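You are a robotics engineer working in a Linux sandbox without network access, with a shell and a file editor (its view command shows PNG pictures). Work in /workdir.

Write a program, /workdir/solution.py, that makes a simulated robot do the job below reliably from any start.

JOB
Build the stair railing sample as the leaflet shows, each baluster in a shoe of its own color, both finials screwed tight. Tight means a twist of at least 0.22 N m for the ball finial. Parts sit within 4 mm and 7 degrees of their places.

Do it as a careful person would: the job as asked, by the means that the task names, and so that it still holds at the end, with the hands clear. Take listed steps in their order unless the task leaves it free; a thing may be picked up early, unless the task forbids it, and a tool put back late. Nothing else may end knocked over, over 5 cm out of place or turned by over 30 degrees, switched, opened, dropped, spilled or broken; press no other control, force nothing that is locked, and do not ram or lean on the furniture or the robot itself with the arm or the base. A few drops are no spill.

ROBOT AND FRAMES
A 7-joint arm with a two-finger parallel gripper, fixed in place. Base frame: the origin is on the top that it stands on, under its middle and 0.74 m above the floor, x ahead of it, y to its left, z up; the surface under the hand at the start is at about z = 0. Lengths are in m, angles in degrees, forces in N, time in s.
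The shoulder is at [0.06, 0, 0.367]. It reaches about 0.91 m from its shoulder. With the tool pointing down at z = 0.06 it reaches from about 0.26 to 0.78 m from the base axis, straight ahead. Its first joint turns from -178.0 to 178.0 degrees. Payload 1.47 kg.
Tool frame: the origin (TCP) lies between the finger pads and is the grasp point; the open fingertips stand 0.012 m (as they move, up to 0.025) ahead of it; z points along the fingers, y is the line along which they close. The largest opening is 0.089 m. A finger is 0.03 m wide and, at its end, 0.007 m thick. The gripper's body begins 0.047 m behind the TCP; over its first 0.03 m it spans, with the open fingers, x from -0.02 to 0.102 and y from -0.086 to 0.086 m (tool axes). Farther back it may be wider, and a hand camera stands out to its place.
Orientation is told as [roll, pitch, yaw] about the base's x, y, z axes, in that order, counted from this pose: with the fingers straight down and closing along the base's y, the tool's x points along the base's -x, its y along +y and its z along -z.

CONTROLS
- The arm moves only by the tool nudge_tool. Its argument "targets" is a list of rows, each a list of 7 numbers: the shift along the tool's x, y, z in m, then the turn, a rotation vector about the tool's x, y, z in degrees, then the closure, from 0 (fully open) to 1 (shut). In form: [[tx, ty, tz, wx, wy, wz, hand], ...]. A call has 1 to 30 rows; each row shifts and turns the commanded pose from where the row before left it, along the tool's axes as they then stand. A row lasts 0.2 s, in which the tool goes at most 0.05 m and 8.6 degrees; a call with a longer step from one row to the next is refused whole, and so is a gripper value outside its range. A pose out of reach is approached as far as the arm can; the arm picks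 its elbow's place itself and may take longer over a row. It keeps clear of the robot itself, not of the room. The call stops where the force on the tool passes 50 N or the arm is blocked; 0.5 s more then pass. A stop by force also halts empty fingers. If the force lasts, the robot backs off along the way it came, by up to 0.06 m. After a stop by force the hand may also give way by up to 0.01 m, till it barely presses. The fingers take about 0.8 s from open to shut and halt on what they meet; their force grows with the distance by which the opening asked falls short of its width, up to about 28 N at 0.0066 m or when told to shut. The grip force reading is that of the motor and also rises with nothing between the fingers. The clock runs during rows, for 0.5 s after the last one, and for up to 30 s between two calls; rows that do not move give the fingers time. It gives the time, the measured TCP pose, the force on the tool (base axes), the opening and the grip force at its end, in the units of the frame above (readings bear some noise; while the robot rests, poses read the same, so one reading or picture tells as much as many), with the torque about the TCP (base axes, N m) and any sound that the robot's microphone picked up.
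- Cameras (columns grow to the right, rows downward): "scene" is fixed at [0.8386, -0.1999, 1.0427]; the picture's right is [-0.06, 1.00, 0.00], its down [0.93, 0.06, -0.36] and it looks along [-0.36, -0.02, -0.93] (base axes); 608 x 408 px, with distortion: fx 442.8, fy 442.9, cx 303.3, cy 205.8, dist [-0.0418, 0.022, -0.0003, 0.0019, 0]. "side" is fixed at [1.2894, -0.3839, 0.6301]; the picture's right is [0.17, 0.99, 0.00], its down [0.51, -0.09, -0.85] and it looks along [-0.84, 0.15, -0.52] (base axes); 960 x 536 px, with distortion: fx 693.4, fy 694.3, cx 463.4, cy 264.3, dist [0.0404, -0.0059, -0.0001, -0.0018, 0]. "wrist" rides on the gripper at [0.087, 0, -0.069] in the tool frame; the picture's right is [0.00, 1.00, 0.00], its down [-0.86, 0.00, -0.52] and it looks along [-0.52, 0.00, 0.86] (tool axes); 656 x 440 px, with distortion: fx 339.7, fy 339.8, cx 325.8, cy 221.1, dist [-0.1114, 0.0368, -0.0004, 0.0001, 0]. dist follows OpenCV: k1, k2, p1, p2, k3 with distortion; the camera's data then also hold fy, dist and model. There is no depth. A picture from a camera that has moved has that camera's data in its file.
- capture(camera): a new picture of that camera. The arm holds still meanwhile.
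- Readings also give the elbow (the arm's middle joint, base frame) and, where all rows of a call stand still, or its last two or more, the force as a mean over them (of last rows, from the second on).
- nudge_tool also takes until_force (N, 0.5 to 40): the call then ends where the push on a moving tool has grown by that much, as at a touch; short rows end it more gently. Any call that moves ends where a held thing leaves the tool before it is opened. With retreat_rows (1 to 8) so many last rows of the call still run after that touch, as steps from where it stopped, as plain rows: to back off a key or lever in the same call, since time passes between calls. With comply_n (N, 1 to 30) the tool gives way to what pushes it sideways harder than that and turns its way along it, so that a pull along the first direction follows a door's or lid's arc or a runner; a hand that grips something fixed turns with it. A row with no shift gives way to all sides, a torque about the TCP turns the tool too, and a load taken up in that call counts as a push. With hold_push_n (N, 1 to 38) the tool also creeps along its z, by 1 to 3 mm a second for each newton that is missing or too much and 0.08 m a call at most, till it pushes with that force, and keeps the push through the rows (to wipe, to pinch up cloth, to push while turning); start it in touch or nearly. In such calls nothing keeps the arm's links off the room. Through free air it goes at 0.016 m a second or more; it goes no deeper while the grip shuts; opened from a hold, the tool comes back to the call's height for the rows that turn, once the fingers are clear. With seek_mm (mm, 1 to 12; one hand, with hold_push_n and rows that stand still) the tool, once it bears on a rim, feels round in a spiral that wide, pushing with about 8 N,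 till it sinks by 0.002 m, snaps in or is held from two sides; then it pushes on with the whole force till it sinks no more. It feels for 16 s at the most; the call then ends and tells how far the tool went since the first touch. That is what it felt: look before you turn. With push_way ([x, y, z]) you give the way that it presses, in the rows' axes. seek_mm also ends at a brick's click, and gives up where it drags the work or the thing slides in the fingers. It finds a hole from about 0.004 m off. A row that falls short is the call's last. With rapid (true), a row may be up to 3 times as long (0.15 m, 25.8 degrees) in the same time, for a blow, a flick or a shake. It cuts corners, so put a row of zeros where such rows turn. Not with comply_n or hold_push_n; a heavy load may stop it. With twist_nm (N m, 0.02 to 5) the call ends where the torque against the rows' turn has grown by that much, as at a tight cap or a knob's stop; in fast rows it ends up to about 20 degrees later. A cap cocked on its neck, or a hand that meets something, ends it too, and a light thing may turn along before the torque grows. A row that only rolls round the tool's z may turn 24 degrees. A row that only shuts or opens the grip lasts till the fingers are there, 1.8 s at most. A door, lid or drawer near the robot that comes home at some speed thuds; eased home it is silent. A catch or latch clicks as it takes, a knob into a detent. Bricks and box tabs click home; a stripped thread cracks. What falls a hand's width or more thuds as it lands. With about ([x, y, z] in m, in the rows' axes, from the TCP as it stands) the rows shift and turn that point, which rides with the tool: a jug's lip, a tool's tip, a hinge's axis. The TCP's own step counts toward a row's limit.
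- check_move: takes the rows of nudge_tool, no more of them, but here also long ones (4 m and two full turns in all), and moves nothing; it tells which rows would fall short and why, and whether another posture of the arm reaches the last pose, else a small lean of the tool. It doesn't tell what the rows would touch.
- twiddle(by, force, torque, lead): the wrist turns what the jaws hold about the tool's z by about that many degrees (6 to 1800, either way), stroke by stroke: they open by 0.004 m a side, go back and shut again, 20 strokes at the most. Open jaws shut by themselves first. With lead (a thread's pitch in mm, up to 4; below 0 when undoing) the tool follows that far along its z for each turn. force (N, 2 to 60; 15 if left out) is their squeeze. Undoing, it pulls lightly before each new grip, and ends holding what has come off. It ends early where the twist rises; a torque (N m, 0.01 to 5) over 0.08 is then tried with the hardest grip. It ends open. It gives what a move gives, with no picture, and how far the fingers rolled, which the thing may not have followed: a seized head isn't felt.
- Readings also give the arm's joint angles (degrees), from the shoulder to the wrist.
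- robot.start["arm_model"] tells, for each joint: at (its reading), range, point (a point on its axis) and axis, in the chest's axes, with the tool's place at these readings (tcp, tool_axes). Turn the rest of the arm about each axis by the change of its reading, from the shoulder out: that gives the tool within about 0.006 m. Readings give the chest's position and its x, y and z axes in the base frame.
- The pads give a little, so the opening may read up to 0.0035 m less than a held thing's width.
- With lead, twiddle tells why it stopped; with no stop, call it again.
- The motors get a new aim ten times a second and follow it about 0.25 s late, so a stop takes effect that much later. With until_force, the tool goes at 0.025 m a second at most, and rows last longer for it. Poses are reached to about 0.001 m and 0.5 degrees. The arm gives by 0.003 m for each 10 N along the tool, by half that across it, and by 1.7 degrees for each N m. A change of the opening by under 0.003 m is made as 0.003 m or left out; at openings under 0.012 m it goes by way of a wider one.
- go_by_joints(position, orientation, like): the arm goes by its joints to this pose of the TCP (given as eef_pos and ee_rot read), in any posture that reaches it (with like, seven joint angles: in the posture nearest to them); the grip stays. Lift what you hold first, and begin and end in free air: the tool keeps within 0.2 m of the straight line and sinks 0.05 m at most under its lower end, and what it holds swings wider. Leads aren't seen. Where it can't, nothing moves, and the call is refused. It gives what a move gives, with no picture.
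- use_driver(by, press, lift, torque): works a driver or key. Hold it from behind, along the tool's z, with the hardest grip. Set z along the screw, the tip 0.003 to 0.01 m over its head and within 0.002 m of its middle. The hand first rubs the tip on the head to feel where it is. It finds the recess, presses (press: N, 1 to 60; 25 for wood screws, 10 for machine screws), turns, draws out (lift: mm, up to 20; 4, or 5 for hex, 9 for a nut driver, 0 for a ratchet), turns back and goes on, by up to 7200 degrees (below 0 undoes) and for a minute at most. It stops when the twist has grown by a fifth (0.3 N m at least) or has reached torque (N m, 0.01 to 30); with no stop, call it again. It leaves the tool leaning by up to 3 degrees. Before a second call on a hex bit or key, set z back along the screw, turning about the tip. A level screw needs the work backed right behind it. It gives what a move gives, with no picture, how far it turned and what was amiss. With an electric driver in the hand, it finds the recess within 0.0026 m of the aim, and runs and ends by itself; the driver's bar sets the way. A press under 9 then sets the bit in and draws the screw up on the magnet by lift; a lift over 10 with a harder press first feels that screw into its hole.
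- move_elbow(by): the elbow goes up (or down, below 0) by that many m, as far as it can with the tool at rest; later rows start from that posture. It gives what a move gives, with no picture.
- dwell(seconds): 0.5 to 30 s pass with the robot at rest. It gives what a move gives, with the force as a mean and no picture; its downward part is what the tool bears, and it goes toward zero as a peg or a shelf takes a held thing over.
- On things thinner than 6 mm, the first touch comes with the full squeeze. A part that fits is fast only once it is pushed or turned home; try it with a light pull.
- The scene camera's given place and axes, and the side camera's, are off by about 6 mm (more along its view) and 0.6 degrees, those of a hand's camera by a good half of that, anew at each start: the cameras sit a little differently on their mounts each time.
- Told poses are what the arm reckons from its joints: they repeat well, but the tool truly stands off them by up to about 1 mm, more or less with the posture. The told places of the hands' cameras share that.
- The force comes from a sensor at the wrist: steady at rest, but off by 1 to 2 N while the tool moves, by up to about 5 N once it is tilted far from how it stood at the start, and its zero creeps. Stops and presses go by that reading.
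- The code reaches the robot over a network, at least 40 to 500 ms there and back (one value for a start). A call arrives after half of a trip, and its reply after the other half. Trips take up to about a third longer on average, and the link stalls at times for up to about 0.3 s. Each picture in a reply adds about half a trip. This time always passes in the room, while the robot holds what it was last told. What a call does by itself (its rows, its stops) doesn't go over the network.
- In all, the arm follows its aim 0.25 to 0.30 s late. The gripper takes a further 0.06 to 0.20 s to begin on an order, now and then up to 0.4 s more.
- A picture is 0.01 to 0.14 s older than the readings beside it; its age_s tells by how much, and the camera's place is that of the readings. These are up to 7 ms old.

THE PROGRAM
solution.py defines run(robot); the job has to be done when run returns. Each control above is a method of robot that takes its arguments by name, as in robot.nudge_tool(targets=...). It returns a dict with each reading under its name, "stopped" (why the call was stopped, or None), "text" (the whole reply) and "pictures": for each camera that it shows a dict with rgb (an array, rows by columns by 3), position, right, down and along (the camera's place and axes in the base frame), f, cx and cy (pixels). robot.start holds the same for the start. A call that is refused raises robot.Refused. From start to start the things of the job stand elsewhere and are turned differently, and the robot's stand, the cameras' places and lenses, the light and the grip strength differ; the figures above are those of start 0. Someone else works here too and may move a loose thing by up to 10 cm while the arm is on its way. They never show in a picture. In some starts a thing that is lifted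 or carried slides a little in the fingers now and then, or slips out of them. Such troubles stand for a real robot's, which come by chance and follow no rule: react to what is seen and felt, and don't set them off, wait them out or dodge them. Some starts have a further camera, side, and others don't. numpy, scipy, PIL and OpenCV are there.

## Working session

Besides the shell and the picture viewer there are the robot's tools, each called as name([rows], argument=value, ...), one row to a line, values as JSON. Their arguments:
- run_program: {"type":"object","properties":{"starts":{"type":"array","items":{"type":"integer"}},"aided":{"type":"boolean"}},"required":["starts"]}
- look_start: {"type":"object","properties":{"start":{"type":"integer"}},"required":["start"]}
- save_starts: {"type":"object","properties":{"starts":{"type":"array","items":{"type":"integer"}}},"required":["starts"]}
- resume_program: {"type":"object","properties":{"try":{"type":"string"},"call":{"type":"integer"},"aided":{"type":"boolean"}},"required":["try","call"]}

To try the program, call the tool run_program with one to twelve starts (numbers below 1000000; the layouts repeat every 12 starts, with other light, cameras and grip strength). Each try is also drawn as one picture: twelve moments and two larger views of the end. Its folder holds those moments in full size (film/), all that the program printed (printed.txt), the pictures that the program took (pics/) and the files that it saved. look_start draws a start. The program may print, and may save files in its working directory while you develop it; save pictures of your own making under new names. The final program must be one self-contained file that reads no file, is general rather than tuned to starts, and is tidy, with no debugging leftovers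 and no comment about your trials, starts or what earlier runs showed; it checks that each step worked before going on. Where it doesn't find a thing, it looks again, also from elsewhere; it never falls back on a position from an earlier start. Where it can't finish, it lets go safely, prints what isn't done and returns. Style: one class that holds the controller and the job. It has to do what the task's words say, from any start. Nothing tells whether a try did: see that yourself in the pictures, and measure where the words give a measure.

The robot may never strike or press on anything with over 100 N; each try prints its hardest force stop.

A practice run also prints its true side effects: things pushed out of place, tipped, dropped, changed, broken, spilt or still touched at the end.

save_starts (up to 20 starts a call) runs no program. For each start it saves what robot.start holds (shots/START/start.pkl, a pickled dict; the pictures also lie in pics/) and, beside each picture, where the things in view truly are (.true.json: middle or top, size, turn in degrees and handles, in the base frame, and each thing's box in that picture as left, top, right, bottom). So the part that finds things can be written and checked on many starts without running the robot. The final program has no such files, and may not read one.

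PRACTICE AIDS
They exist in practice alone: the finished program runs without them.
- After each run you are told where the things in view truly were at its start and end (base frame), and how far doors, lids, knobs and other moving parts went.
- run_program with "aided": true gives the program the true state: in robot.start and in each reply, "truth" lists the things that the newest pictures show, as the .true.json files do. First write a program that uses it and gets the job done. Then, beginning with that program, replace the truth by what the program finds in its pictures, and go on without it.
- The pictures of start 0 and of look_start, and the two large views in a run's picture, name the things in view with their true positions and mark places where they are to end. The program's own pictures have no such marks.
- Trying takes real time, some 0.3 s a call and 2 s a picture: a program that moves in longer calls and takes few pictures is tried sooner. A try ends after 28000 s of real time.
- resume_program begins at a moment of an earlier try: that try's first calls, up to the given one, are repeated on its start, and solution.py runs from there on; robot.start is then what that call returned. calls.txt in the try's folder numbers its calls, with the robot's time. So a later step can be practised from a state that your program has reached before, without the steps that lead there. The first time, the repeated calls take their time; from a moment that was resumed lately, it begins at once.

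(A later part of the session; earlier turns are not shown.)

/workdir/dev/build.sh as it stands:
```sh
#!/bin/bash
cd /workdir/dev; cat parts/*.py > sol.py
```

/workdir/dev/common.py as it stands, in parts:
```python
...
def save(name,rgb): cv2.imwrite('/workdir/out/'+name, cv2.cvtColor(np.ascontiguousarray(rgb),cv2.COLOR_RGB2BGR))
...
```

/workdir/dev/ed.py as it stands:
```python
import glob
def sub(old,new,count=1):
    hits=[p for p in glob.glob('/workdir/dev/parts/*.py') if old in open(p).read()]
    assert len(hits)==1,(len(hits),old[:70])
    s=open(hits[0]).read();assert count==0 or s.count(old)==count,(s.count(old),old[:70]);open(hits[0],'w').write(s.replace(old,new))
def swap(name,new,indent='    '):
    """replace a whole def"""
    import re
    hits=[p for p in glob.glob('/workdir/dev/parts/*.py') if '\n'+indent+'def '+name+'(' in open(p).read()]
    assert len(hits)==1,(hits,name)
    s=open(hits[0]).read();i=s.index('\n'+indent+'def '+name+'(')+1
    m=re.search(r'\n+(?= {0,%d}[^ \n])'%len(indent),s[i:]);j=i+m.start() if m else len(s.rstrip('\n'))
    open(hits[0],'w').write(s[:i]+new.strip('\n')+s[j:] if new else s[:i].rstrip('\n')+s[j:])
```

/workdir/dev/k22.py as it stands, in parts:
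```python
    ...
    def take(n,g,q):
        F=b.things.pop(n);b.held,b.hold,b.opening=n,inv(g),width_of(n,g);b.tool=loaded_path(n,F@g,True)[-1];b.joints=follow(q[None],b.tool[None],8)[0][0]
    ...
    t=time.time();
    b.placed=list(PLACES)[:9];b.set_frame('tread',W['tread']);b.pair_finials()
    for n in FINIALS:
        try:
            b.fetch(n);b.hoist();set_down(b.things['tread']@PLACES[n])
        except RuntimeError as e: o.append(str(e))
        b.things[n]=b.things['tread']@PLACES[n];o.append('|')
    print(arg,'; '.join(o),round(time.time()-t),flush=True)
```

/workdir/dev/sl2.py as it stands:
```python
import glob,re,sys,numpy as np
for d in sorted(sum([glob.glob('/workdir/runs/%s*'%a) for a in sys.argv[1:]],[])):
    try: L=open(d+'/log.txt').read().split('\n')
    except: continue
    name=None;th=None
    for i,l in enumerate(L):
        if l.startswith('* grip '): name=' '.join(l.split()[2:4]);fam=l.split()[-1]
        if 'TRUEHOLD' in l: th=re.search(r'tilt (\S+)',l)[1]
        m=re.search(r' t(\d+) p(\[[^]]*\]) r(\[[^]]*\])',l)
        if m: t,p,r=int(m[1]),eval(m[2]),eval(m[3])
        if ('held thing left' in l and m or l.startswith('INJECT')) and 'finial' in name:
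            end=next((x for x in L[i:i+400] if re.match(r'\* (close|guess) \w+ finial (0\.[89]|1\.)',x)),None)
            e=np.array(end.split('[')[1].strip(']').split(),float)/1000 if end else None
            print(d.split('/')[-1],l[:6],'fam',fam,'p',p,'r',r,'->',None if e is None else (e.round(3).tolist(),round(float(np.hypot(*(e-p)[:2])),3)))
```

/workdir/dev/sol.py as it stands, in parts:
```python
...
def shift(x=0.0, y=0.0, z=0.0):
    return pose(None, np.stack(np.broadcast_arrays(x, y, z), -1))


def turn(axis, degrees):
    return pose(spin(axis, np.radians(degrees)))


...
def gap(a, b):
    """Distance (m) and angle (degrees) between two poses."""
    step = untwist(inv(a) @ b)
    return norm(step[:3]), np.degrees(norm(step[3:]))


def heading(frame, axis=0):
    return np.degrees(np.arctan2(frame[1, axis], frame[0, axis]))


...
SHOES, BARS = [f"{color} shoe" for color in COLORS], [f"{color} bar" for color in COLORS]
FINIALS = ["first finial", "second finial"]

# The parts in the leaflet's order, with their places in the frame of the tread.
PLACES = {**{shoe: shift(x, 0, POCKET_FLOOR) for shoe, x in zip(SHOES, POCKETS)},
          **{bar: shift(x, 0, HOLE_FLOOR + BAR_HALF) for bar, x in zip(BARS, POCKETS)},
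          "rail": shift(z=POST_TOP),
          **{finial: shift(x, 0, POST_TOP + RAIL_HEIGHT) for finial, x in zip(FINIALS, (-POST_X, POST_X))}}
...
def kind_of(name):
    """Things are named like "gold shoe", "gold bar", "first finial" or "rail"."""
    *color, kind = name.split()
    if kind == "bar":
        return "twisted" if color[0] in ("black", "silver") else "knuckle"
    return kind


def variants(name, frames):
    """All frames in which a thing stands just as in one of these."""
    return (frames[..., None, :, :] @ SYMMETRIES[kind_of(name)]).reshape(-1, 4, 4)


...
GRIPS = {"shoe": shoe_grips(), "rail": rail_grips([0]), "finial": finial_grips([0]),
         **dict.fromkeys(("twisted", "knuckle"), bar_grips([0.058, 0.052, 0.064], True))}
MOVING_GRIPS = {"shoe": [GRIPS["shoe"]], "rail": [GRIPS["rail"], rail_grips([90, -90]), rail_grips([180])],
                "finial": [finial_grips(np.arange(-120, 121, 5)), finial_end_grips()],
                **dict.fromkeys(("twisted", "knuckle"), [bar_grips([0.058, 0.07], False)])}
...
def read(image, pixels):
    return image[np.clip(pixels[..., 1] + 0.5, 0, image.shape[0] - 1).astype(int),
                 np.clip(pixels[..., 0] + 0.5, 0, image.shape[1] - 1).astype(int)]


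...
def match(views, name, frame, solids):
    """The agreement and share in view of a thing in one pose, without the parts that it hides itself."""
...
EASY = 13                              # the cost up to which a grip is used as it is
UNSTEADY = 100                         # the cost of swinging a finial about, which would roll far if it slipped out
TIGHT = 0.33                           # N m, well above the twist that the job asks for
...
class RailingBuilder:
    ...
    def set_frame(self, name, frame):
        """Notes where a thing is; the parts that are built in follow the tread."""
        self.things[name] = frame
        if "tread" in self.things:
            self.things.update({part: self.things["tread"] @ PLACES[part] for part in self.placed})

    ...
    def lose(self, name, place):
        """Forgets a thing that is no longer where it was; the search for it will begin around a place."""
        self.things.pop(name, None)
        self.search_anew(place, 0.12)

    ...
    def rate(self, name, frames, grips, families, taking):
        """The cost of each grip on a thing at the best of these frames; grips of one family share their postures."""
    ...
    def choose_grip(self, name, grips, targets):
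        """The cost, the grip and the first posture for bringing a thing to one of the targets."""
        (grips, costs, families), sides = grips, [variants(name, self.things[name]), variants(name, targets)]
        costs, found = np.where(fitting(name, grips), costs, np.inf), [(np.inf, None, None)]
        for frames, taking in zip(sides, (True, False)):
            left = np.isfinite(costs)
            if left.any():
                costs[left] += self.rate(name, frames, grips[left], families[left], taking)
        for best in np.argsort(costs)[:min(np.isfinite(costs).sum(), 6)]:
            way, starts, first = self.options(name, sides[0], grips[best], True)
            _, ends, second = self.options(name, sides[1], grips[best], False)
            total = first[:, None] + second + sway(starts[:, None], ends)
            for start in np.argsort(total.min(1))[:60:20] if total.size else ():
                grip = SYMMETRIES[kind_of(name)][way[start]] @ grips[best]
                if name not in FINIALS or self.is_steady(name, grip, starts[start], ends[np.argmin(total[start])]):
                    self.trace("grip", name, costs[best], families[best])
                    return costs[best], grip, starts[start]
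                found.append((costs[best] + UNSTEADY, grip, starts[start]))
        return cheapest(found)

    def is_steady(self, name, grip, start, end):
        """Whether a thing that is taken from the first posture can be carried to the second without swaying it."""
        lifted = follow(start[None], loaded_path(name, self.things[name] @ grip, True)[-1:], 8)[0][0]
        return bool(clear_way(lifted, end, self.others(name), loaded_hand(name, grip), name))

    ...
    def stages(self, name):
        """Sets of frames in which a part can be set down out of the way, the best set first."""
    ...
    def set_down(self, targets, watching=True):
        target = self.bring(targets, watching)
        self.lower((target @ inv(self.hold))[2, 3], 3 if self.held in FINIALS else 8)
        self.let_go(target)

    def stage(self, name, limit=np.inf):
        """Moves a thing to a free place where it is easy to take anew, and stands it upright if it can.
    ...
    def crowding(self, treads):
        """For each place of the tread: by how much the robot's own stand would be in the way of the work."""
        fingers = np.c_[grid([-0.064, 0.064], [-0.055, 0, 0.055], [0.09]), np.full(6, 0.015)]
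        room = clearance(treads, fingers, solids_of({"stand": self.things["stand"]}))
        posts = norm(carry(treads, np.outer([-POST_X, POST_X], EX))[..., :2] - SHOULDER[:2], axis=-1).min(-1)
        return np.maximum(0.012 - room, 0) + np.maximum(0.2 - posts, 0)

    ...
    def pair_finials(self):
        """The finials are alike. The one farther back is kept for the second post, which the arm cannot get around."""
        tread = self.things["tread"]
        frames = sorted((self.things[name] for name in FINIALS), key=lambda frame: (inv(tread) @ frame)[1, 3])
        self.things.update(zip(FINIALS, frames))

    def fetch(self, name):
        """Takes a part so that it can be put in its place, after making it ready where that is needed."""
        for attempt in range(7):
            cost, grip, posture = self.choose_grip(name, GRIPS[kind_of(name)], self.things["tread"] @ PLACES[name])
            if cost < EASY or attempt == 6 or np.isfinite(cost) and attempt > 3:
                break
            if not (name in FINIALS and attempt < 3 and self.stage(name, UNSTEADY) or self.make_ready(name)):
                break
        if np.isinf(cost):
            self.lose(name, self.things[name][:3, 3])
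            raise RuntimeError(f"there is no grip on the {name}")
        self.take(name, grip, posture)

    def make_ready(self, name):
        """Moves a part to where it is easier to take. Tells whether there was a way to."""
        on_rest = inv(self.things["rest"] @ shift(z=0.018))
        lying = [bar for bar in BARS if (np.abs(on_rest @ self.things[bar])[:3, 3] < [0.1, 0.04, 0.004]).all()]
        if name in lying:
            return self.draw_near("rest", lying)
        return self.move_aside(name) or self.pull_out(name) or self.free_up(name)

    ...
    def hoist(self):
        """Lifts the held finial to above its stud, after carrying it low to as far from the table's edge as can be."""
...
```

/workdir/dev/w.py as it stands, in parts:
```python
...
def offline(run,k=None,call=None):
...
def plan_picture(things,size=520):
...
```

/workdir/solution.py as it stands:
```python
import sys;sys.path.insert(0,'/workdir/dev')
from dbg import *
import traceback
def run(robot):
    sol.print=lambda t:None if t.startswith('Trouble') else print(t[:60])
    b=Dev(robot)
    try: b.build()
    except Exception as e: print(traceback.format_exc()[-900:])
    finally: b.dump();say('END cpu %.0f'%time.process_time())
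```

```bash
cd /workdir/dev; for r in 034_start58 033_start58 032_start58 027_start34 ; do f=../runs/$r/log.txt; [ -f $f ] && (echo $r; grep -E "^\* (grip copper shoe|slide tread)" $f | cut -c1-80| tr '\n' ';'); done; cat > k41.py <<'E'
from w import *
b,L=offline('040_start82',call=231);print(b.tread_start[:2,3],heading(b.tread_start),b.things['tread'][:2,3],heading(b.things['tread']),gap(b.tread_start,b.things['tread']),b.crowding(b.things['tread']))
im=plan_picture(b.things)
b,L=offline('034_start58',30);b.tread_start=None;print(b.things['tread'][:2,3],heading(b.things['tread']),b.crowding(b.things['tread']))
save('a.png',np.hstack([im,plan_picture(b.things)]))
E
python3 k41.py
```

```text
034_start58
* slide tread [  22.2  -36.6    0.     0.     0.  -418.9] 3.41;* grip copper shoe 13.95 -16.00;* grip copper shoe 7.54 0.00;* grip copper shoe 13.89 -16.00;* grip copper shoe 7.08 0.00;* grip copper shoe 13.96 -16.00;* grip copper shoe 7.09 0.00;* grip copper shoe 13.96 -16.00;* grip copper shoe 7.08 0.00;* grip copper shoe 13.89 -16.00;* grip copper shoe 7.08 0.00;* grip copper shoe 13.84 -16.00;* grip copper shoe 7.09 -128.00;* grip copper shoe 10.20 56.00;* grip copper shoe 14.13 -16.00;* grip copper shoe 7.66 0.00;* grip copper shoe 14.09 -16.00;* grip copper shoe 7.29 0.00;* grip copper shoe 14.16 -16.00;* grip copper shoe 7.13 0.00;* grip copper shoe 13.91 -16.00;* grip copper shoe 15.47 -16.00;* grip copper shoe 7.61 0.00;* grip copper shoe 15.39 -16.00;* grip copper shoe 7.28 0.00;* grip copper shoe 15.39 -16.00;* grip copper shoe 7.29 0.00;* grip copper shoe 15.57 -16.00;* grip copper shoe 7.40 0.00;* grip copper shoe 15.54 -16.00;* grip copper shoe 7.06 0.00;* grip copper shoe 15.25 -16.00;* grip copper shoe 16.33 -16.00;* grip copper shoe 7.37 0.00;* grip copper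 shoe 16.41 -16.00;* grip copper shoe 7.08 0.00;* grip copper shoe 16.49 -16.00;* grip copper shoe 7.06 0.00;* grip copper shoe 16.41 -16.00;* grip copper shoe 7.08 0.00;* grip copper shoe 16.36 -16.00;* grip copper shoe 7.06 0.00;* grip copper shoe 16.36 -16.00;[ 0.082 -0.181] 48.93245042939172 [ 0.126 -0.195] 31.096604622251434 (np.float64(0.04616960953012727), np.float64(17.835845807140288)) 0.014632560271425763
[ 0.125 -0.194] 31.02341501342412 0.015182257130565566
```

View /workdir/out/a.png

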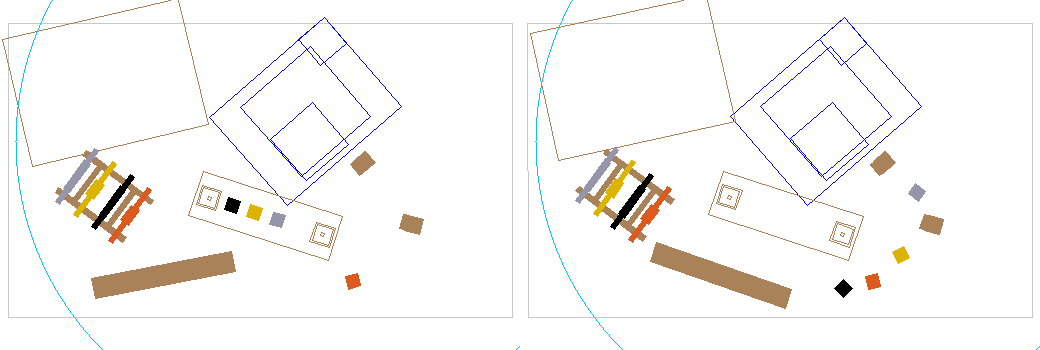

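```bash
cd /workdir/dev; python3 - <<'E'
from ed import *
swap('fetch','''
    def fetch(self, name):
        """Takes a part so that it can be put in its place, after making it ready for as long as that helps."""
        (grips, costs, families), place = GRIPS[kind_of(name)], self.things["tread"] @ PLACES[name]
        putting, before = (costs + self.rate(name, variants(name, place), grips, families, False)).min(), np.inf
        for attempt in range(7):
            cost, grip, posture = self.choose_grip(name, GRIPS[kind_of(name)], place)
            if cost < max(EASY, putting + EASY / 2) or before - 1 < cost < np.inf or attempt == 6:
                break
            if not (name in SMALL and attempt < 3 and self.stage(name, UNSTEADY) or self.make_ready(name)):
                break
            before = cost
        if np.isinf(cost):
            self.lose(name, self.things[name][:3, 3])
            raise RuntimeError(f"there is no grip on the {name}")
        self.take(name, grip, posture)
''')
sub("if name not in FINIALS or self.is_steady(","if name not in SMALL or self.is_steady(")
sub('''FINIALS = ["first finial", "second finial"]
''','''FINIALS = ["first finial", "second finial"]
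SMALL = SHOES + FINIALS    # these bounce or roll far when they fall
''')
sub("# the cost of swinging a finial about, which would roll far if it slipped out","# the cost of having to swing a small part about")
E
sh build.sh
python3 - <<'E'
s=open('/workdir/dev/k22.py').read()
s=s.replace("b.placed=list(PLACES)[:9];b.set_frame('tread',W['tread']);b.pair_finials()","if lay==10: W['rail']=shift(.35,-.4)@turn(2,60)").replace("for n in FINIALS:","for n in SHOES:").replace("b.hoist();","").replace("o.append('|')","b.placed.append(n);o.append('|')").replace("'up' if","'' if")
open('/workdir/dev/k42.py','w').write(s)
E
export OMP_NUM_THREADS=1; python3 k42.py 0 1 2 3 4 5 22 > o1.txt 2>&1 & python3 k42.py 6 7 8 9 10 11 > o2.txt 2>&1; wait; cat o1.txt o2.txt
```

```text
0  L0.37 z0.11 e0.06; |;  L0.59 z0.31 e0.22; |;  L0.33 z0.13 e0.10; |;  L0.23 z0.10 e0.13; | 6
1  L0.27 z0.10 e0.10; |;  L0.28 z0.10 e0.08; |;  L0.13 z0.07;  L0.45 z0.10 e0.13; |;  L0.25 z0.10 e0.08; | 6
2  L0.47 z0.10 e0.11; |;  L0.33 z0.13 e0.14; |;  L0.25 z0.10 e0.19; |;  L0.39 z0.19 e0.19; | 5
3  L0.41 z0.13 e0.07; |;  L0.46 z0.13 e0.09; |;  L0.19 z0.10 e0.11; |;  L0.26 z0.10 e0.10; | 4
4  L0.53 z0.19 e0.19; |;  RRT L0.55 z0.28 e0.11;  L0.30 z0.10 e0.08; |;  L0.25 z0.10 e0.16; |;  L0.35 z0.10 e0.07; | 29
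5  L0.43 z0.10 e0.09; |;  L0.26 z0.10 e0.24; |;  L0.30 z0.13 e0.12; |;  L0.27 z0.19 e0.28; | 4
22  L0.25 z0.10 e0.09; |;  L0.41 z0.15 e0.11; |;  L0.48 z0.10 e0.13; |;  RRT L0.55 z0.17 e0.09; | 17
6  L0.09 z0.06;  L0.53 z0.11 e0.12; |;  L0.27 z0.10 e0.10; |;  L0.13 z0.11 e0.17; |;  L0.20 z0.10 e0.12; | 4
7  L0.50 z0.13 e0.10; |;  L0.29 z0.10 e0.18; |;  L0.28 z0.13 e0.09; |;  L0.56 z0.29 e0.26;  L0.17 z0.10 e0.28; | 7
8  L0.51 z0.13 e0.09; |;  L0.24 z0.10 e0.11; |;  L0.42 z0.24 e0.21; |;  L0.35 z0.10 e0.10; | 4
9  L0.40 z0.11 e0.10; |;  L0.31 z0.10 e0.18; |;  L0.17 z0.10 e0.15; |;  L0.27 z0.10 e0.07; | 3
10  L0.25 z0.10 e0.08; |;  L0.41 z0.15 e0.10; |;  L0.48 z0.10 e0.12; |;  L0.07 z0.09 e0.08;  RRT L0.54 z0.29 e0.08; | 16
11  L0.55 z0.11 e0.14; |;  L0.23 z0.07;  L0.16 z0.10 e0.28; |;  L0.21 z0.10 e0.08; |;  L0.26 z0.10 e0.15; | 7
```

```bash
cd /workdir/dev; python3 - <<'E'
from ed import *
swap('fetch','''
    def fetch(self, name):
        """Takes a part so that it can be put in its place, after making it ready for as long as that helps."""
        (grips, costs, families), place = GRIPS[kind_of(name)], self.things["tread"] @ PLACES[name]
        putting, before = (costs + self.rate(name, variants(name, place), grips, families, False)).min(), np.inf
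        for attempt in range(7):
            cost, grip, posture, steady = self.choose_grip(name, GRIPS[kind_of(name)], place)
            easy = cost < max(EASY, putting + EASY / 2)
            if easy and steady or before - 1 < cost < np.inf or attempt == 6:
                break
            staged = name in SMALL and attempt < 3 and self.stage(name, steadily=True)
            if not staged and (easy or not self.make_ready(name)):
                break
            before = cost
        if np.isinf(cost):
            self.lose(name, self.things[name][:3, 3])
            raise RuntimeError(f"there is no grip on the {name}")
        self.take(name, grip, posture)
''')
sub('''        """The cost, the grip and the first posture for bringing a thing to one of the targets."""''',
'''        """The cost, the grip and the first posture for bringing a thing to one of the targets, and whether
        it can be carried there steadily enough."""''')
sub("np.inf), [(np.inf, None, None)]\n","np.inf), [(np.inf, None, None, False)]\n")
sub("return costs[best], grip, starts[start]\n","return costs[best], grip, starts[start], True\n")
sub("found.append((costs[best] + UNSTEADY, grip, starts[start]))","found.append((costs[best], grip, starts[start], False))")
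swap('stage','''
    def stage(self, name, steadily=False):
        """Moves a thing to a free place where it is easy to take anew, and stands it upright if it can."""
        for grips in MOVING_GRIPS[kind_of(name)]:
            for targets in self.stages(name):
                cost, grip, posture, steady = self.choose_grip(name, grips, targets)
                if steady or np.isfinite(cost) and not steadily:
                    self.take(name, grip, posture)
                    self.set_down(targets)
                    return True
        return False
''')
import re
p='parts/60_control.py';s=open(p).read();open(p,'w').write(re.sub(r'UNSTEADY = .*\n','',s))
E
sh build.sh; grep -c UNSTEADY sol.py; sed "s/'finial' in name/'shoe' in name/; s/\\\\w+ finial/\\\\w+ shoe/" sl2.py > sl3.py; python3 - <<'E'
s=open('/workdir/dev/sl3.py').read()
s=s.replace("re.match(r'\\* (close|guess) \\w+ shoe (0\\.[89]|1\\.)',x)","re.match(r'\\* (close|guess) '+name+r' (0\\.[89]|1\\.)',x)")
i=s.index("            print(");s=s[:i]+"            print('%s z%.2f:%s'%('i' if l[0]=='I' else 'r',p[2],None if e is None else round(float(np.hypot(*(e-p)[:2])),2)),end=' ')\n"
open('/workdir/dev/sl3.py','w').write(s)
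E
python3 sl3.py 03 04; echo; bash at.sh 040_start78 489 6 6; bash at.sh 040_start82 370 10 1
```

```text
0
r z0.13:0.01 r z0.11:0.03 i z0.04:0.0 i z0.12:0.03 i z0.23:0.08 i z0.13:0.06 i z0.16:0.05 i z0.12:0.02 i z0.13:None i z0.11:0.03 i z0.07:0.02 i z0.12:0.04 i z0.13:0.03 i z0.13:0.09 i z0.13:None i z0.11:0.01 i z0.28:0.01 r z0.08:0.0 i z0.13:0.04 r z0.03:None r z0.16:0.02 r z0.10:0.02 r z0.11:0.03 r z0.19:0.04 r z0.14:0.08 r z0.30:0.16 
 #483 nud t736 p[0.4004,-0.2422,0.0754] r[0.1,0.3,49.9] F[0.0,0.0,0.2] op0.0648 
 #484 nud t737 p[0.4007,-0.2431,0.0765] r[0.1,0.3,49.9] F[0.1,0.1,-0.1] op0.0648 
 #485 nud t738 p[0.4008,-0.2426,0.0761] r[-0.1,-0.2,49.9] F[0.6,0.1,-0.2] op0.0648 
 #486 nud t740 p[0.4006,-0.243,0.0506] r[0.0,-0.2,49.4] F[0.3,0.3,0.0] op0.0648 {'until_force': 6} 
 #487 nud t741 p[0.4005,-0.2429,0.0508] r[0.0,-0.1,49.4] F[0.4,0.3,0.1] op0.0648 
 #488 nud t744 p[0.401,-0.244,0.0452] r[0.1,0.0,49.5] F[-1.0,1.7,10.6] op0.0724 {'hold_push_n': 14,'push_way': [0.0017453283658984
 #489 nud t746 p[0.386,-0.2651,0.0492] r[0.1,-0.1,49.8] F[0.1,-0.4,-0.1] op0.0643 {'hold_push_n': 14,'push_way': [0.00174532836589
 #490 nud t747 p[0.3862,-0.2653,0.0494] r[0.0,-0.2,49.7] F[0.3,-0.7,-0.2] op0.0643 
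 #491 nud t749 p[0.3853,-0.2656,0.1249] r[0.0,-0.2,49.7] F[-0.1,-0.6,0.0] op0.0643 
 #492 go_ t752 p[0.4185,-0.1779,0.251] r[-23.0,23.5,-27.9] F[0.3,-0.4,-0.3] op0.0643 
 #493 nud t753 p[0.4186,-0.1779,0.251] r[-22.9,23.6,-27.8] F[0.3,-0.6,0.0] op0.0643 
 pic 83
 #361 go_ t549 p[0.4245,-0.0411,0.1066] r[-0.1,-15.9,0.2] F[0.6,-1.1,-0.1] op0.0465 
 #362 nud t550 p[0.4246,-0.0411,0.1065] r[-0.1,-15.9,0.1] F[0.6,-1.1,-0.1] op0.0465 
 #363 nud t551 p[0.4294,-0.0401,0.0915] r[-0.1,-15.9,0.1] F[0.6,-1.0,0.0] op0.0465 
 pic 64
* seen copper shoe 1.78 0.99 [ 0. -1. 0. 0. 0. -2.]
 #365 nud t552 p[0.4392,-0.0407,0.058] r[0.0,-16.3,-0.3] F[0.5,-1.2,-0.1] op0.0465 
 #366 nud t553 p[0.4391,-0.0407,0.0582] r[0.0,-16.3,-0.3] F[0.6,-1.3,-0.1] op0.0465 
 #367 nud t555 p[0.4406,-0.0407,0.0584] r[0.3,-15.8,0.0] F[0.5,-1.1,-0.1] op0.0465 
 #368 nud t556 p[0.4453,-0.0407,0.0335] r[-0.1,-15.9,-0.3] F[0.5,-1.3,0.0] op0.0465 {'until_force': 6} 
 #369 nud t557 p[0.4453,-0.0406,0.0337] r[-0.1,-15.9,-0.3] F[0.5,-1.3,0.0] op0.0465 
 #370 nud t559 p[0.4453,-0.0406,0.0337] r[-0.1,-15.9,-0.3] F[0.5,-1.2,0.1] op0.0000 
TROUBLE the fingers did not close on the copper shoe #370
```

```bash
cd /workdir/dev; ls; sh build.sh; wc -l sol.py; cat final.py
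```

```text
__pycache__
at.sh
b1.py
b2.py
b3.py
b4.py
bench.pkl
build.sh
common.py
cp.py
d1.py
d2.py
d3.py
d4.py
dbg.py
e1.py
e2.py
e3.py
ed.py
explib.py
final.py
gb.pkl
h1.py
h2.py
h3.py
h4.py
k1.py
k10.py
k11.py
k12.py
k13.py
k14.py
k15.py
k16.py
k17.py
k18.py
k19.py
k2.py
k20.py
k21.py
k22.py
k23.py
k24.py
k25.py
k25.sh
k26.py
k27.py
k28.py
k29.py
k3.py
k30.py
k31.py
k32.py
k33.py
k34.py
k35.py
k36.py
k37.py
k38.py
k39.py
k4.py
k40.py
k41.py
k42.py
k5.py
k6.py
k7.py
k8.py
k9.py
kin0.py
lay.py
lg.sh
m1.py
m2.py
m3.py
m4.py
mkres.py
mont.py
o1.txt
o2.txt
p1.py
p2.py
p3.py
p4.py
parts
parts_022
parts_025
parts_031
parts_039
parts_old
sh.py
show.py
sl.py
sl2.py
sl3.py
sol.py
st.py
state_a.pkl
state_b.pkl
state_c.pkl
state_d.pkl
state_e.pkl
state_f.pkl
state_g.pkl
t1.py
t10.py
t11.py
t12.py
t13.py
t2.py
t3.py
t4.py
t5.py
t6.py
t7.py
t8.py
t9.py
tips.pkl
v1.py
v2.py
v3.py
v4.py
v5.py
v6.py
v7.py
v8.py
v9.py
w.py
wrap.py
wrapf.py
x2.pkl
2173 sol.py
import re,ast
s=open('/workdir/dev/sol.py').read()
s=s.replace('''
    def trace(self, *values):
        pass
''','')
s=re.sub(r'\n *self\.trace\(.*\)(?=\n)','',s)
assert 'trace' not in s
tree=ast.parse(s)
open('/workdir/solution.py','w').write(s)
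names=[n.name for n in ast.walk(tree) if isinstance(n,ast.FunctionDef)]+[t.id for n in tree.body if isinstance(n,ast.Assign) for x in n.targets for t in ast.walk(x) if isinstance(t,ast.Name)]
print('unused',[n for n in names if len(re.findall(r'\b%s\b'%n,s))<2])
for f in ast.walk(tree):
    if isinstance(f,ast.FunctionDef):
        st={t.id for t in ast.walk(f) if isinstance(t,ast.Name) and isinstance(t.ctx,ast.Store)}|{a.arg for a in f.args.args};ld={t.id for t in ast.walk(f) if isinstance(t,ast.Name) and isinstance(t.ctx,ast.Load)}
        if st-ld-{'_','self'}: print(f.name,st-ld)
for i,l in enumerate(s.split('\n')):
    if len(l)>120: print(i+1,l.strip())
print(s.count('\n'),'lines')
```

```bash
cd /workdir/dev; cat parts/70_handle.py
```

```text
    # ------------------------------------------------------------ choosing grips

    def tightness(self, name, frames, grips, taking):
        """For a thing at each frame and each grip: a cost for lack of room on the way in and out, and for bumps."""
        kind, width, solids = kind_of(name), width_of(name, grips[0]), solids_of(self.others(name))
        tools = frames[:, None] @ grips
        loaded = loaded_path(name, tools, taking)
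        room = np.where(tools[..., 2, 2] < 0.05, 0.02, 0)
        for paths, spheres, allowance in (
                (loaded[:, :, :1], hand_spheres(width), 0),
                (empty_path(tools), hand_spheres(width + (PLAY if taking else LETTING_GO)), 0),
                (loaded[:, :, 1:], hand_spheres(width), 0),
                (loaded[:, :, 1:] @ inv(grips)[:, None], thing_spheres(kind, np.eye(4)), 0.009 * taking)):
            free = room > ROOM
            room[free] = np.minimum(room[free], clearance(paths[free], spheres, solids, 0.02).min(1) + allowance)
        return np.where(room > ROOM, 0.004 / np.maximum(room, ROOM), np.inf) + self.bumpiness(tools)

    def bumpiness(self, tools):
        """A cost for tool poses like those at which the fingers have met something before."""
        return sum(2 * (norm(tools[..., :3, 3] - bump[:3, 3], axis=-1) < 0.02)
                   * (np.abs(tools[..., :3, 1] @ bump[:3, 1]) > 0.9) for bump in self.bumps)

    def reaches(self, name, tools, load, taking, keep):
        """The arm's ways to take or put a thing at these tool poses: index, the posture to come from, cost."""
        legs = empty_path(tools), loaded_path(name, tools, taking)
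        index, joints, strain = ways(np.concatenate(legs[::-1] if taking else legs, 1), self.others(name), load, keep)
        return index, joints, strain + self.effort(joints, 0.2)

    def rate(self, name, frames, grips, families, taking):
        """The cost of each grip on a thing at the best of these frames; grips of one family share their postures."""
        tight, costs = self.tightness(name, frames, grips, taking), np.full(len(grips), np.inf)
        rows, columns = np.nonzero(np.isfinite(tight))
        _, first, group = np.unique(np.c_[rows, families[columns]], axis=0, return_index=True, return_inverse=True)
        index, _, strain = self.reaches(name, frames[rows[first]] @ grips[columns[first]],
                                        hand_spheres(width_of(name, grips[0])), taking, 12)
        best = np.full(len(first), np.inf)
        np.minimum.at(best, index, strain)
        np.minimum.at(costs, columns, best[group.ravel()] + tight[rows, columns])
        return costs

    def options(self, name, frames, grip, taking):
        """Some good ways to use one grip on a thing at one of these frames: index, the posture to come from, cost."""
        tight = self.tightness(name, frames, grip[None], taking)[:, 0]
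        free = np.flatnonzero(np.isfinite(tight))
        load, keep = loaded_hand(name, grip), 2000 // (len(free) + 1)
        index, joints, strain = self.reaches(name, frames[free] @ grip, load, taking, keep)
        costs = strain + tight[free[index]]
        good = self.rng.permutation(np.flatnonzero(costs < costs.min(initial=99) + 4))[:250]
        return free[index[good]], joints[good], costs[good]

    def choose_grip(self, name, grips, targets):
        """The cost, the grip and the first posture for bringing a thing to one of the targets, and whether
        it can be carried there steadily enough."""
        (grips, costs, families), sides = grips, [variants(name, self.things[name]), variants(name, targets)]
        costs, found = np.where(fitting(name, grips), costs, np.inf), [(np.inf, None, None, False)]
        for frames, taking in zip(sides, (True, False)):
            left = np.isfinite(costs)
            if left.any():
                costs[left] += self.rate(name, frames, grips[left], families[left], taking)
        for best in np.argsort(costs)[:min(np.isfinite(costs).sum(), 6)]:
            way, starts, first = self.options(name, sides[0], grips[best], True)
            _, ends, second = self.options(name, sides[1], grips[best], False)
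            total = first[:, None] + second + sway(starts[:, None], ends)
            for start in np.argsort(total.min(1))[:60:20] if total.size else ():
                grip = SYMMETRIES[kind_of(name)][way[start]] @ grips[best]
                if name not in SMALL or self.is_steady(name, grip, starts[start], ends[np.argmin(total[start])]):
                    self.trace("grip", name, costs[best], families[best])
                    return costs[best], grip, starts[start], True
                found.append((costs[best], grip, starts[start], False))
        return cheapest(found)

    def is_steady(self, name, grip, start, end):
        """Whether a thing that is taken from the first posture can be carried to the second without swaying it."""
        lifted = follow(start[None], loaded_path(name, self.things[name] @ grip, True)[-1:], 8)[0][0]
        return bool(clear_way(lifted, end, self.others(name), loaded_hand(name, grip), name))

    # ------------------------------------------------------------ taking and putting

    def confirm(self, name):
        """Follows a thing in the latest picture, and tells if that shows enough of it. Raises if it has gone."""
        before = self.things[name]
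        score, share, frame = self.refit(name, before, ON_TOP)
        self.trace("seen", name, score, share, untwist(inv(before) @ frame))
        if share < (0.33 if name == "tread" else 0.2):
            return False
        distance, angle = gap(before, frame)
        if score < SEEN or distance > 0.008 or angle > 10:
            self.lose(name, before[:3, 3])
            raise RuntimeError(f"the {name} is not where it was")
        self.set_frame(name, frame)
        return True

    def approach(self, name, grip, posture, width=None):
        """Goes to a thing with parted fingers, seeing on the way that it is still there."""
        self.width, self.fetched = width or width_of(name, grip), False
        self.set_opening(self.width + PLAY)
        if not self.go(posture):
            raise RuntimeError(f"there is no clear way to the {name}")
        self.glide(self.things[name] @ grip @ shift(z=-0.06))
        self.capture()
        self.confirm(name)
        goal = self.things[name] @ grip
        self.settle(goal @ shift(z=-0.025))
        if self.glide(goal, pace=0.005, until_force=6) and gap(self.tool, goal)[0] > 0.0015:
            self.bumps.append(goal)
            self.lose_around(name, self.tool[:3, 3])
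            raise RuntimeError(f"the hand met something on its way to the {name}")
        self.nudge([STILL])

    def pinch(self, name, under=0.007, over=0.003):
        """Shuts the fingers, which have to halt within these limits of the width."""
        self.set_opening(0)
        if not -under < self.opening - self.width < over + 0.004 * (name in BARS):
            self.bumps.append(self.tool)
            self.lose_around(name, self.tool[:3, 3])
            raise RuntimeError(f"the fingers did not close on the {name}")

    def sight_held(self, views):
        """How the held thing shows in the hand, and by how far that differs from when it was last sighted."""
        name, frame, points = self.held, self.tool @ self.sighted, SHAPES[kind_of(self.held)].faces[:, 0]
        if name not in BARS:
            frame = detect_held(views[-1], name, frame, self.tool, self.screens(name))
        elif len(views) > 2:
            frame = detect_tip(views, name, frame, self.tool)
        sighted = inv(self.tool) @ frame
        return sighted, norm(carry(sighted, points) - carry(self.sighted, points), axis=1).max()

    def check_hold(self, views):
        """Makes sure that the thing is still in the hand, and follows it if it has slid there."""
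        if self.slipped():
            raise RuntimeError(f"the {self.held} is not between the fingers")
        sighted, moved = self.sight_held(views)
        self.trace("hold", moved * 1e3, untwist(sighted @ inv(self.sighted)))
        if moved > (0.002 if self.held in BARS else 0.0015):
            self.hold, self.sighted = sighted @ inv(self.sighted) @ self.hold, sighted

    def grasp(self, name, grip, posture):
        self.approach(name, grip, posture)
        self.pinch(name)
        miss = untwist(inv(self.tool) @ self.things.pop(name) @ grip)
        self.held = name
        self.hold = self.sighted = twist(miss * [1, 0, 1, 0, 1, 0]) @ inv(grip)
        # A small difference is the camera's bias, which stays the same while the thing is held.
        self.sighted, moved = self.sight_held([self.capture()])
        self.trace("gripped", miss, untwist(self.sighted @ inv(self.hold)))
        if moved > 0.0035:
            self.hold = self.sighted

    def take(self, name, grip, posture):
        self.grasp(name, grip, posture)
        if self.glide(*loaded_path(name, self.tool, True)[1::2], pace=0.01):
            raise RuntimeError(f"the arm was stopped while lifting the {name}")
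        self.check_hold([self.capture()])

    def bring(self, targets, watching=True):
        """Carries what is held to just above the best of these targets, and returns that target."""
        name, targets = self.held, variants(self.held, targets)
        for _ in range(4):
            index, ends, costs = self.options(name, targets, inv(self.hold), False)
            if not len(index):
                break
            order = np.argsort(costs + sway(self.joints, ends))
            best = next((k for k in order[:96:8] if clear_way(self.joints, ends[k], self.things, self.load(), name)),
                        order[0])
            if not self.go(ends[best]):
                continue
            target, planned, views = targets[index[best]], self.hold, []
            while gap(planned, self.hold)[1] < 3:
                stops = loaded_path(name, target @ inv(self.hold), False)[:0:-1]
                self.settle(stops[min(len(views), len(stops) - 1)])
                if len(views) == len(stops):
                    return target
                views.append(self.capture())
                if watching:
                    self.check_hold(views)
        raise RuntimeError(f"the {name} cannot be put there as it is held")

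    def lower(self, height, force):
        """Lowers the tool till it is just past a height or meets something."""
        self.glide(shift(z=height - self.tool[2, 3] - 0.003) @ self.tool, pace=0.003, until_force=force)

    def let_go(self, frame):
        name, self.held = self.held, None
        self.set_opening(max(self.width + LETTING_GO, self.opening + 0.004))
        self.set_frame(name, frame)
        self.glide(empty_path(self.tool)[-1], pace=0.01)

    def free_places(self, name, resting):
        """A few frames for a thing, lying in this way, that have room around them and are easy to reach.

        A finial is stood up near its post, far from the table's edges, and on this side of the tread.
        """
        spots, body, table = self.spots(0.03, 0.07, name), thing_spheres(kind_of(name), np.eye(4)), self.things["table"]
        upright, start = resting[2, 2] > 0.9 and name != "rail", self.things.get(name, self.tool)
        headings = [0] if upright else np.arange(0, 180 if name in BARS or resting[2, 2] > 0.9 else 360, 30)
        frames = pose(None, spots)[:, None] @ turn(2, headings) @ resting
        room = np.minimum(clearance(frames, body, solids_of({**self.others("table", name), **self.reserved}), 0.09),
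                          from_edge(table, carry(frames, body[:, :3])).min(-1))
        cost = 2 * np.maximum(np.abs(norm(spots[:, :2] - SHOULDER[:2], axis=1) - 0.42) - 0.1, 0)
        cost += 0.5 * norm(spots - start[:3, 3], axis=1) - (from_edge(table, spots) if name in FINIALS else 0)
        worth, chosen = 3 * room + 0.01 * frames[..., :3, 2] @ start[:3, 2], []
        if upright and name in FINIALS:
            tread, worth = self.things["tread"], 9 * np.minimum(room, 0.04)
            cost += 0.5 * norm(spots[:, :2] - (tread @ PLACES[name])[:2, 3], axis=1)
            cost += hidden(start[:3, 3], spots + 0.01 * EZ, solids_of({"tread": tread}))
        for frame in frames[room > 0.02][np.argsort((cost[:, None] - worth)[room > 0.02])]:
            near = [one for one in chosen if norm(frame[:3, 3] - one[:3, 3]) < 0.1]
            if len(chosen) < 12 and len(near) < 4 and all(np.dot(gap(frame, one), [17, 0.025]) > 1 for one in near):
                chosen.append(frame)
        return np.reshape(chosen, (-1, 4, 4))

    def stages(self, name):
        """Sets of frames in which a part can be set down out of the way, the best set first."""
        kind = kind_of(name)
        if name in BARS and "rest" in self.things:
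            slots = self.things["rest"] @ shift(np.linspace(-0.075, 0.075, 7)) @ RESTING[kind][0][0]
            solids = solids_of(self.others("table", "rest", name))
            yield slots[clearance(slots, thing_spheres(kind, np.eye(4)), solids) > 0.018]
        for resting in STAGES[kind]:
            if name == "rail" and resting[2, 2] < 0.5 < self.things.get(name, np.eye(4))[2, 2]:
                return    # only a rail that has fallen over is stood on its end
            frames = self.free_places(name, resting)
            if name in FINIALS and resting[2, 2] < 0.9 and len(frames):
                index = self.options(name, variants(name, frames), RAISING_GRIP, True)[0]
                frames = frames[np.unique(index // len(SYMMETRIES[kind]))]
            yield from np.split(frames, [2, 4, 7] if name in FINIALS else [5])

    def set_down(self, targets, watching=True):
        target = self.bring(targets, watching)
        self.lower((target @ inv(self.hold))[2, 3], 3 if self.held in FINIALS else 8)
        self.let_go(target)

    def stage(self, name, steadily=False):
        """Moves a thing to a free place where it is easy to take anew, and stands it upright if it can."""
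        for grips in MOVING_GRIPS[kind_of(name)]:
            for targets in self.stages(name):
                cost, grip, posture, steady = self.choose_grip(name, grips, targets)
                if steady or np.isfinite(cost) and not steadily:
                    self.take(name, grip, posture)
                    self.set_down(targets)
                    return True
        return False

    def rough_grip(self, name, points):
        """The best grip, with its posture and width, by which a thing of this outline can be drawn out backwards."""
        found = [(np.inf, None, None, None)]
        solids = solids_of({**self.others(name), "table": self.things["table"] @ shift(y=WALL_MARGIN)})
        for tools, costs, width in rough_grips(points):
            hand, paths = hand_spheres(width + PLAY), empty_path(tools)
            room = clearance(paths, hand, solids).min(1)
            free = np.flatnonzero(room > ROOM)
            index, joints, strain = ways(paths[free], self.others(name), hand, 6)
            costs = (costs + 0.004 / np.maximum(room, ROOM) + self.bumpiness(tools))[free[index]]
            found += zip(costs + strain + self.effort(joints, 0.2), inv(self.things[name]) @ tools[free[index]],
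                         joints, [width] * len(index))
        return cheapest(found)[1:]

    def pull_out(self, name):
        """Gets a part out of a tight spot from whichever side is free. It may turn as the fingers close on it."""
        points = carry(self.things[name], SHAPES[kind_of(name)].edges[:, 0])
        grip, posture, width = self.rough_grip(name, points)
        if grip is None:
            return False
        self.trace("rough", name, width * 1e3, (self.things[name] @ grip)[:3, 2])
        self.approach(name, grip, posture, width)
        self.pinch(name, width - 0.008, 0.008)
        frame = self.things.pop(name)
        self.held, self.width = name, self.opening
        self.hold = self.sighted = inv(self.tool) @ frame
        if self.glide(shift(z=0.001) @ empty_path(self.tool)[-1], pace=0.005, until_force=15):
            raise RuntimeError(f"the arm was stopped while drawing the {name} out")
        hovering = shift(*-frame[:2, 3], 0.003 - points[:, 2].min()) @ frame
        self.set_down(self.free_places(name, hovering), watching=False)
        self.lose(name, self.things[name][:3, 3])
        self.find(name, fallen=True)
        return True

    # ------------------------------------------------------------ sliding

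    def slides(self, name, riders, moves):
        """The frames along those of these moves (x, y, degrees) that meet nothing and end on the table."""
        start, steps = self.things[name], moves[:, None] * np.linspace(0, 1, 7)[:, None]
        frames = start @ shift(steps[..., 0], steps[..., 1]) @ turn(2, steps[..., 2])
        spheres = np.vstack([thing_spheres(kind_of(part), inv(start) @ self.things[part]) for part in [name, *riders]])
        room = clearance(frames, spheres, solids_of(self.others("table", name, *riders)))
        ends = carry(inv(self.things["table"]) @ frames[:, -1], spheres[:, :3])
        on_table = (np.abs(ends[..., :2]) < TABLE_HALF - 0.02).all((1, 2))
        return frames[(room.min(1) > np.minimum(room[:, 0] - 0.002, 0.012)) & on_table]

    def slide_grip(self, name, riders, frames):
        """The cost, the grip and the first posture for dragging a thing through these frames."""
        (grips, costs, _), hand = SLIDING_GRIPS[name], hand_spheres(WIDTH[name] + PLAY)
        grips = (turn(2, [0, 180])[:, None] @ grips).reshape(-1, 4, 4)
        entry = empty_path(frames[0] @ grips)
        paths = np.concatenate([empty_path(frames[-1] @ grips)[:, ::-1], frames[-2:0:-1] @ grips[:, None], entry], 1)
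        room = np.minimum(clearance(paths, hand, solids_of(self.others(name, *riders))).min(1),
                          clearance(entry, hand, solids_of(self.things)).min(1))
        if name == "tread":
            # It is too heavy to be turned in the fingers, so it is pulled by the post that has the longer way.
            lengths = norm((frames[-1] @ grips - frames[0] @ grips)[:, :3, 3], axis=1)
            room[lengths < lengths.mean()] = -1
        free = np.flatnonzero(room > ROOM)
        index, joints, strain = ways(paths[free], self.things, hand, 12)
        if not len(index):
            return np.inf, None, None
        costs = np.resize(costs, len(grips)) + 0.004 / np.maximum(room, ROOM) + self.bumpiness(entry[:, 0])
        total = costs[free[index]] + strain + self.effort(joints, 0.5)
        best = np.argmin(total)
        return total[best], grips[free[index[best]]], joints[best]

    def slide(self, name, riders, paths):
        """Drags a thing, with what lies on it, along the first of these paths that the arm can follow."""
        for path in paths:
            cost, grip, posture = self.slide_grip(name, riders, path)
            self.trace("slide", name, untwist(inv(path[0]) @ path[-1]), cost)
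            if cost < 16:
                break
        else:
            return False
        self.approach(name, grip, posture)
        if name == "rail":
            options = {"hold_push_n": 14, "push_way": (-self.tool[2, :3]).tolist()}
            self.press(14, 8)
        else:
            options = {"until_force": 25}
            self.pinch(name)
        start = self.tool
        self.glide(*path[1:] @ inv(path[0]) @ start, pace=0.008, **options)
        self.nudge([STILL])
        move = self.tool @ inv(start)
        move = shift(*self.tool[:2, 3]) @ turn(2, heading(move)) @ shift(*-start[:2, 3])
        for part in [name, *riders]:
            self.set_frame(part, move @ self.things[part])
        self.set_opening(self.width + PLAY)
        self.glide(empty_path(self.tool)[-1], pace=0.01)
        view, place = self.look_at(name, self.things[name]), self.things[name][:3, 3]
        for part in [name, *riders, *self.parts_near(thing_spheres(name, self.things[name]), 0.01)]:
            self.lose(part, place)
        self.views.append(view)
        self.find_missing()
        return True

    def draw_near(self, name, parts):
        """Slides the rest or the rail to where the first of these parts is easy to take, and the others too."""
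        steps, start = np.arange(-0.15, 0.151, 0.03), self.things[name]
        riders, turns = (parts, np.arange(-90, 91, 15)) if name == "rest" else ([], [0])
        paths = self.slides(name, riders, grid(steps, steps, turns))
        costs = np.array([np.dot(gap(start, path[-1]), [0.4, 0.0007]) for path in paths])
        solids = solids_of(self.others("table", name, *parts))
        for part, weight in zip(parts, (2, 0.5, 0.5, 0.5)):
            grips, grip_costs, _ = GRIPS[kind_of(part)]
            grips = variants(part, inv(start) @ self.things[part]) @ grips[np.argmin(grip_costs)]
            tools = paths[:, -1:] @ grips[np.argsort(grips[:, 2, 2])[:2]]
            reach = norm(carry(tools, -WRIST_TO_TCP[None] * EZ)[..., 0, :] - SHOULDER, axis=-1)
            room = clearance(empty_path(tools)[:, :, ::3], hand_spheres(WIDTH[kind_of(part)] + PLAY), solids).min(2)
            costs += weight * (np.maximum(reach, 0.6) + 0.1 * (room < 0.015)).min(1)
        paths = [path for path in paths[np.argsort(costs)[:40]] if np.dot(gap(start, path[-1]), [100, 0.1]) > 1]
        if name == "rest":
            self.rest_stops.append(start)
        return self.slide(name, riders, paths)

    def crowding(self, treads):
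        """For each place of the tread: by how much the robot's own stand would be in the way of the work."""
        fingers = np.c_[grid([-0.064, 0.064], [-0.055, 0, 0.055], [0.09]), np.full(6, 0.015)]
        room = clearance(treads, fingers, solids_of({"stand": self.things["stand"]}))
        posts = norm(carry(treads, np.outer([-POST_X, POST_X], EX))[..., :2] - SHOULDER[:2], axis=-1).min(-1)
        return np.maximum(0.012 - room, 0) + np.maximum(0.2 - posts, 0)

    def make_room(self):
        """Draws the tread a little away from the robot's stand where it has to, but not out of its place."""
        start = self.things["tread"]
        pivot = shift(-0.09 * np.sign(carry(inv(start), SHOULDER[None])[0, 0]))
        steps = grid(np.arange(-0.04, 0.041, 0.005), np.arange(-24, 25, 2))[:, None] * np.linspace(0, 1, 7)[:, None]
        paths = start @ pivot @ shift(steps[..., 0]) @ turn(2, steps[..., 1]) @ inv(pivot)
        paths = paths[[np.less(gap(self.tread_start, path[-1]), [0.043, 25]).all() for path in paths]]
        gains = self.crowding(start) - self.crowding(paths[:, -1])
        paths = paths[np.argsort(-gains)[:min((gains > 0.006).sum(), 5)]]
        if not len(paths):
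            return
        self.reserved = {"moved tread": paths[0, -1]}
        for part in self.parts_near(np.vstack([thing_spheres("tread", frame) for frame in paths[0]]), 0.035):
            self.stage(part)
        if self.slide("tread", [], paths) and self.crowding(self.things["tread"]) < self.crowding(start) - 0.005:
            self.make_room()

    def restore_rest(self):
        """Slides the emptied rest back to where it lay, by its earlier stops where the straight way is not free."""
        for _ in range(12):
            for count, stop in enumerate(self.rest_stops):
                move = inv(self.things["rest"]) @ stop
                moves = np.array([*move[:2, 3], (heading(move) + 90) % 180 - 90]) + grid(
                    [0, -0.015, 0.015], [0, -0.015, 0.015], [0])
                if norm(moves[0] / [0.025, 0.025, 12]) < 1:
                    del self.rest_stops[count:]
                    break
                if self.slide("rest", [], self.slides("rest", [], moves)):
                    break
            else:
                return
```

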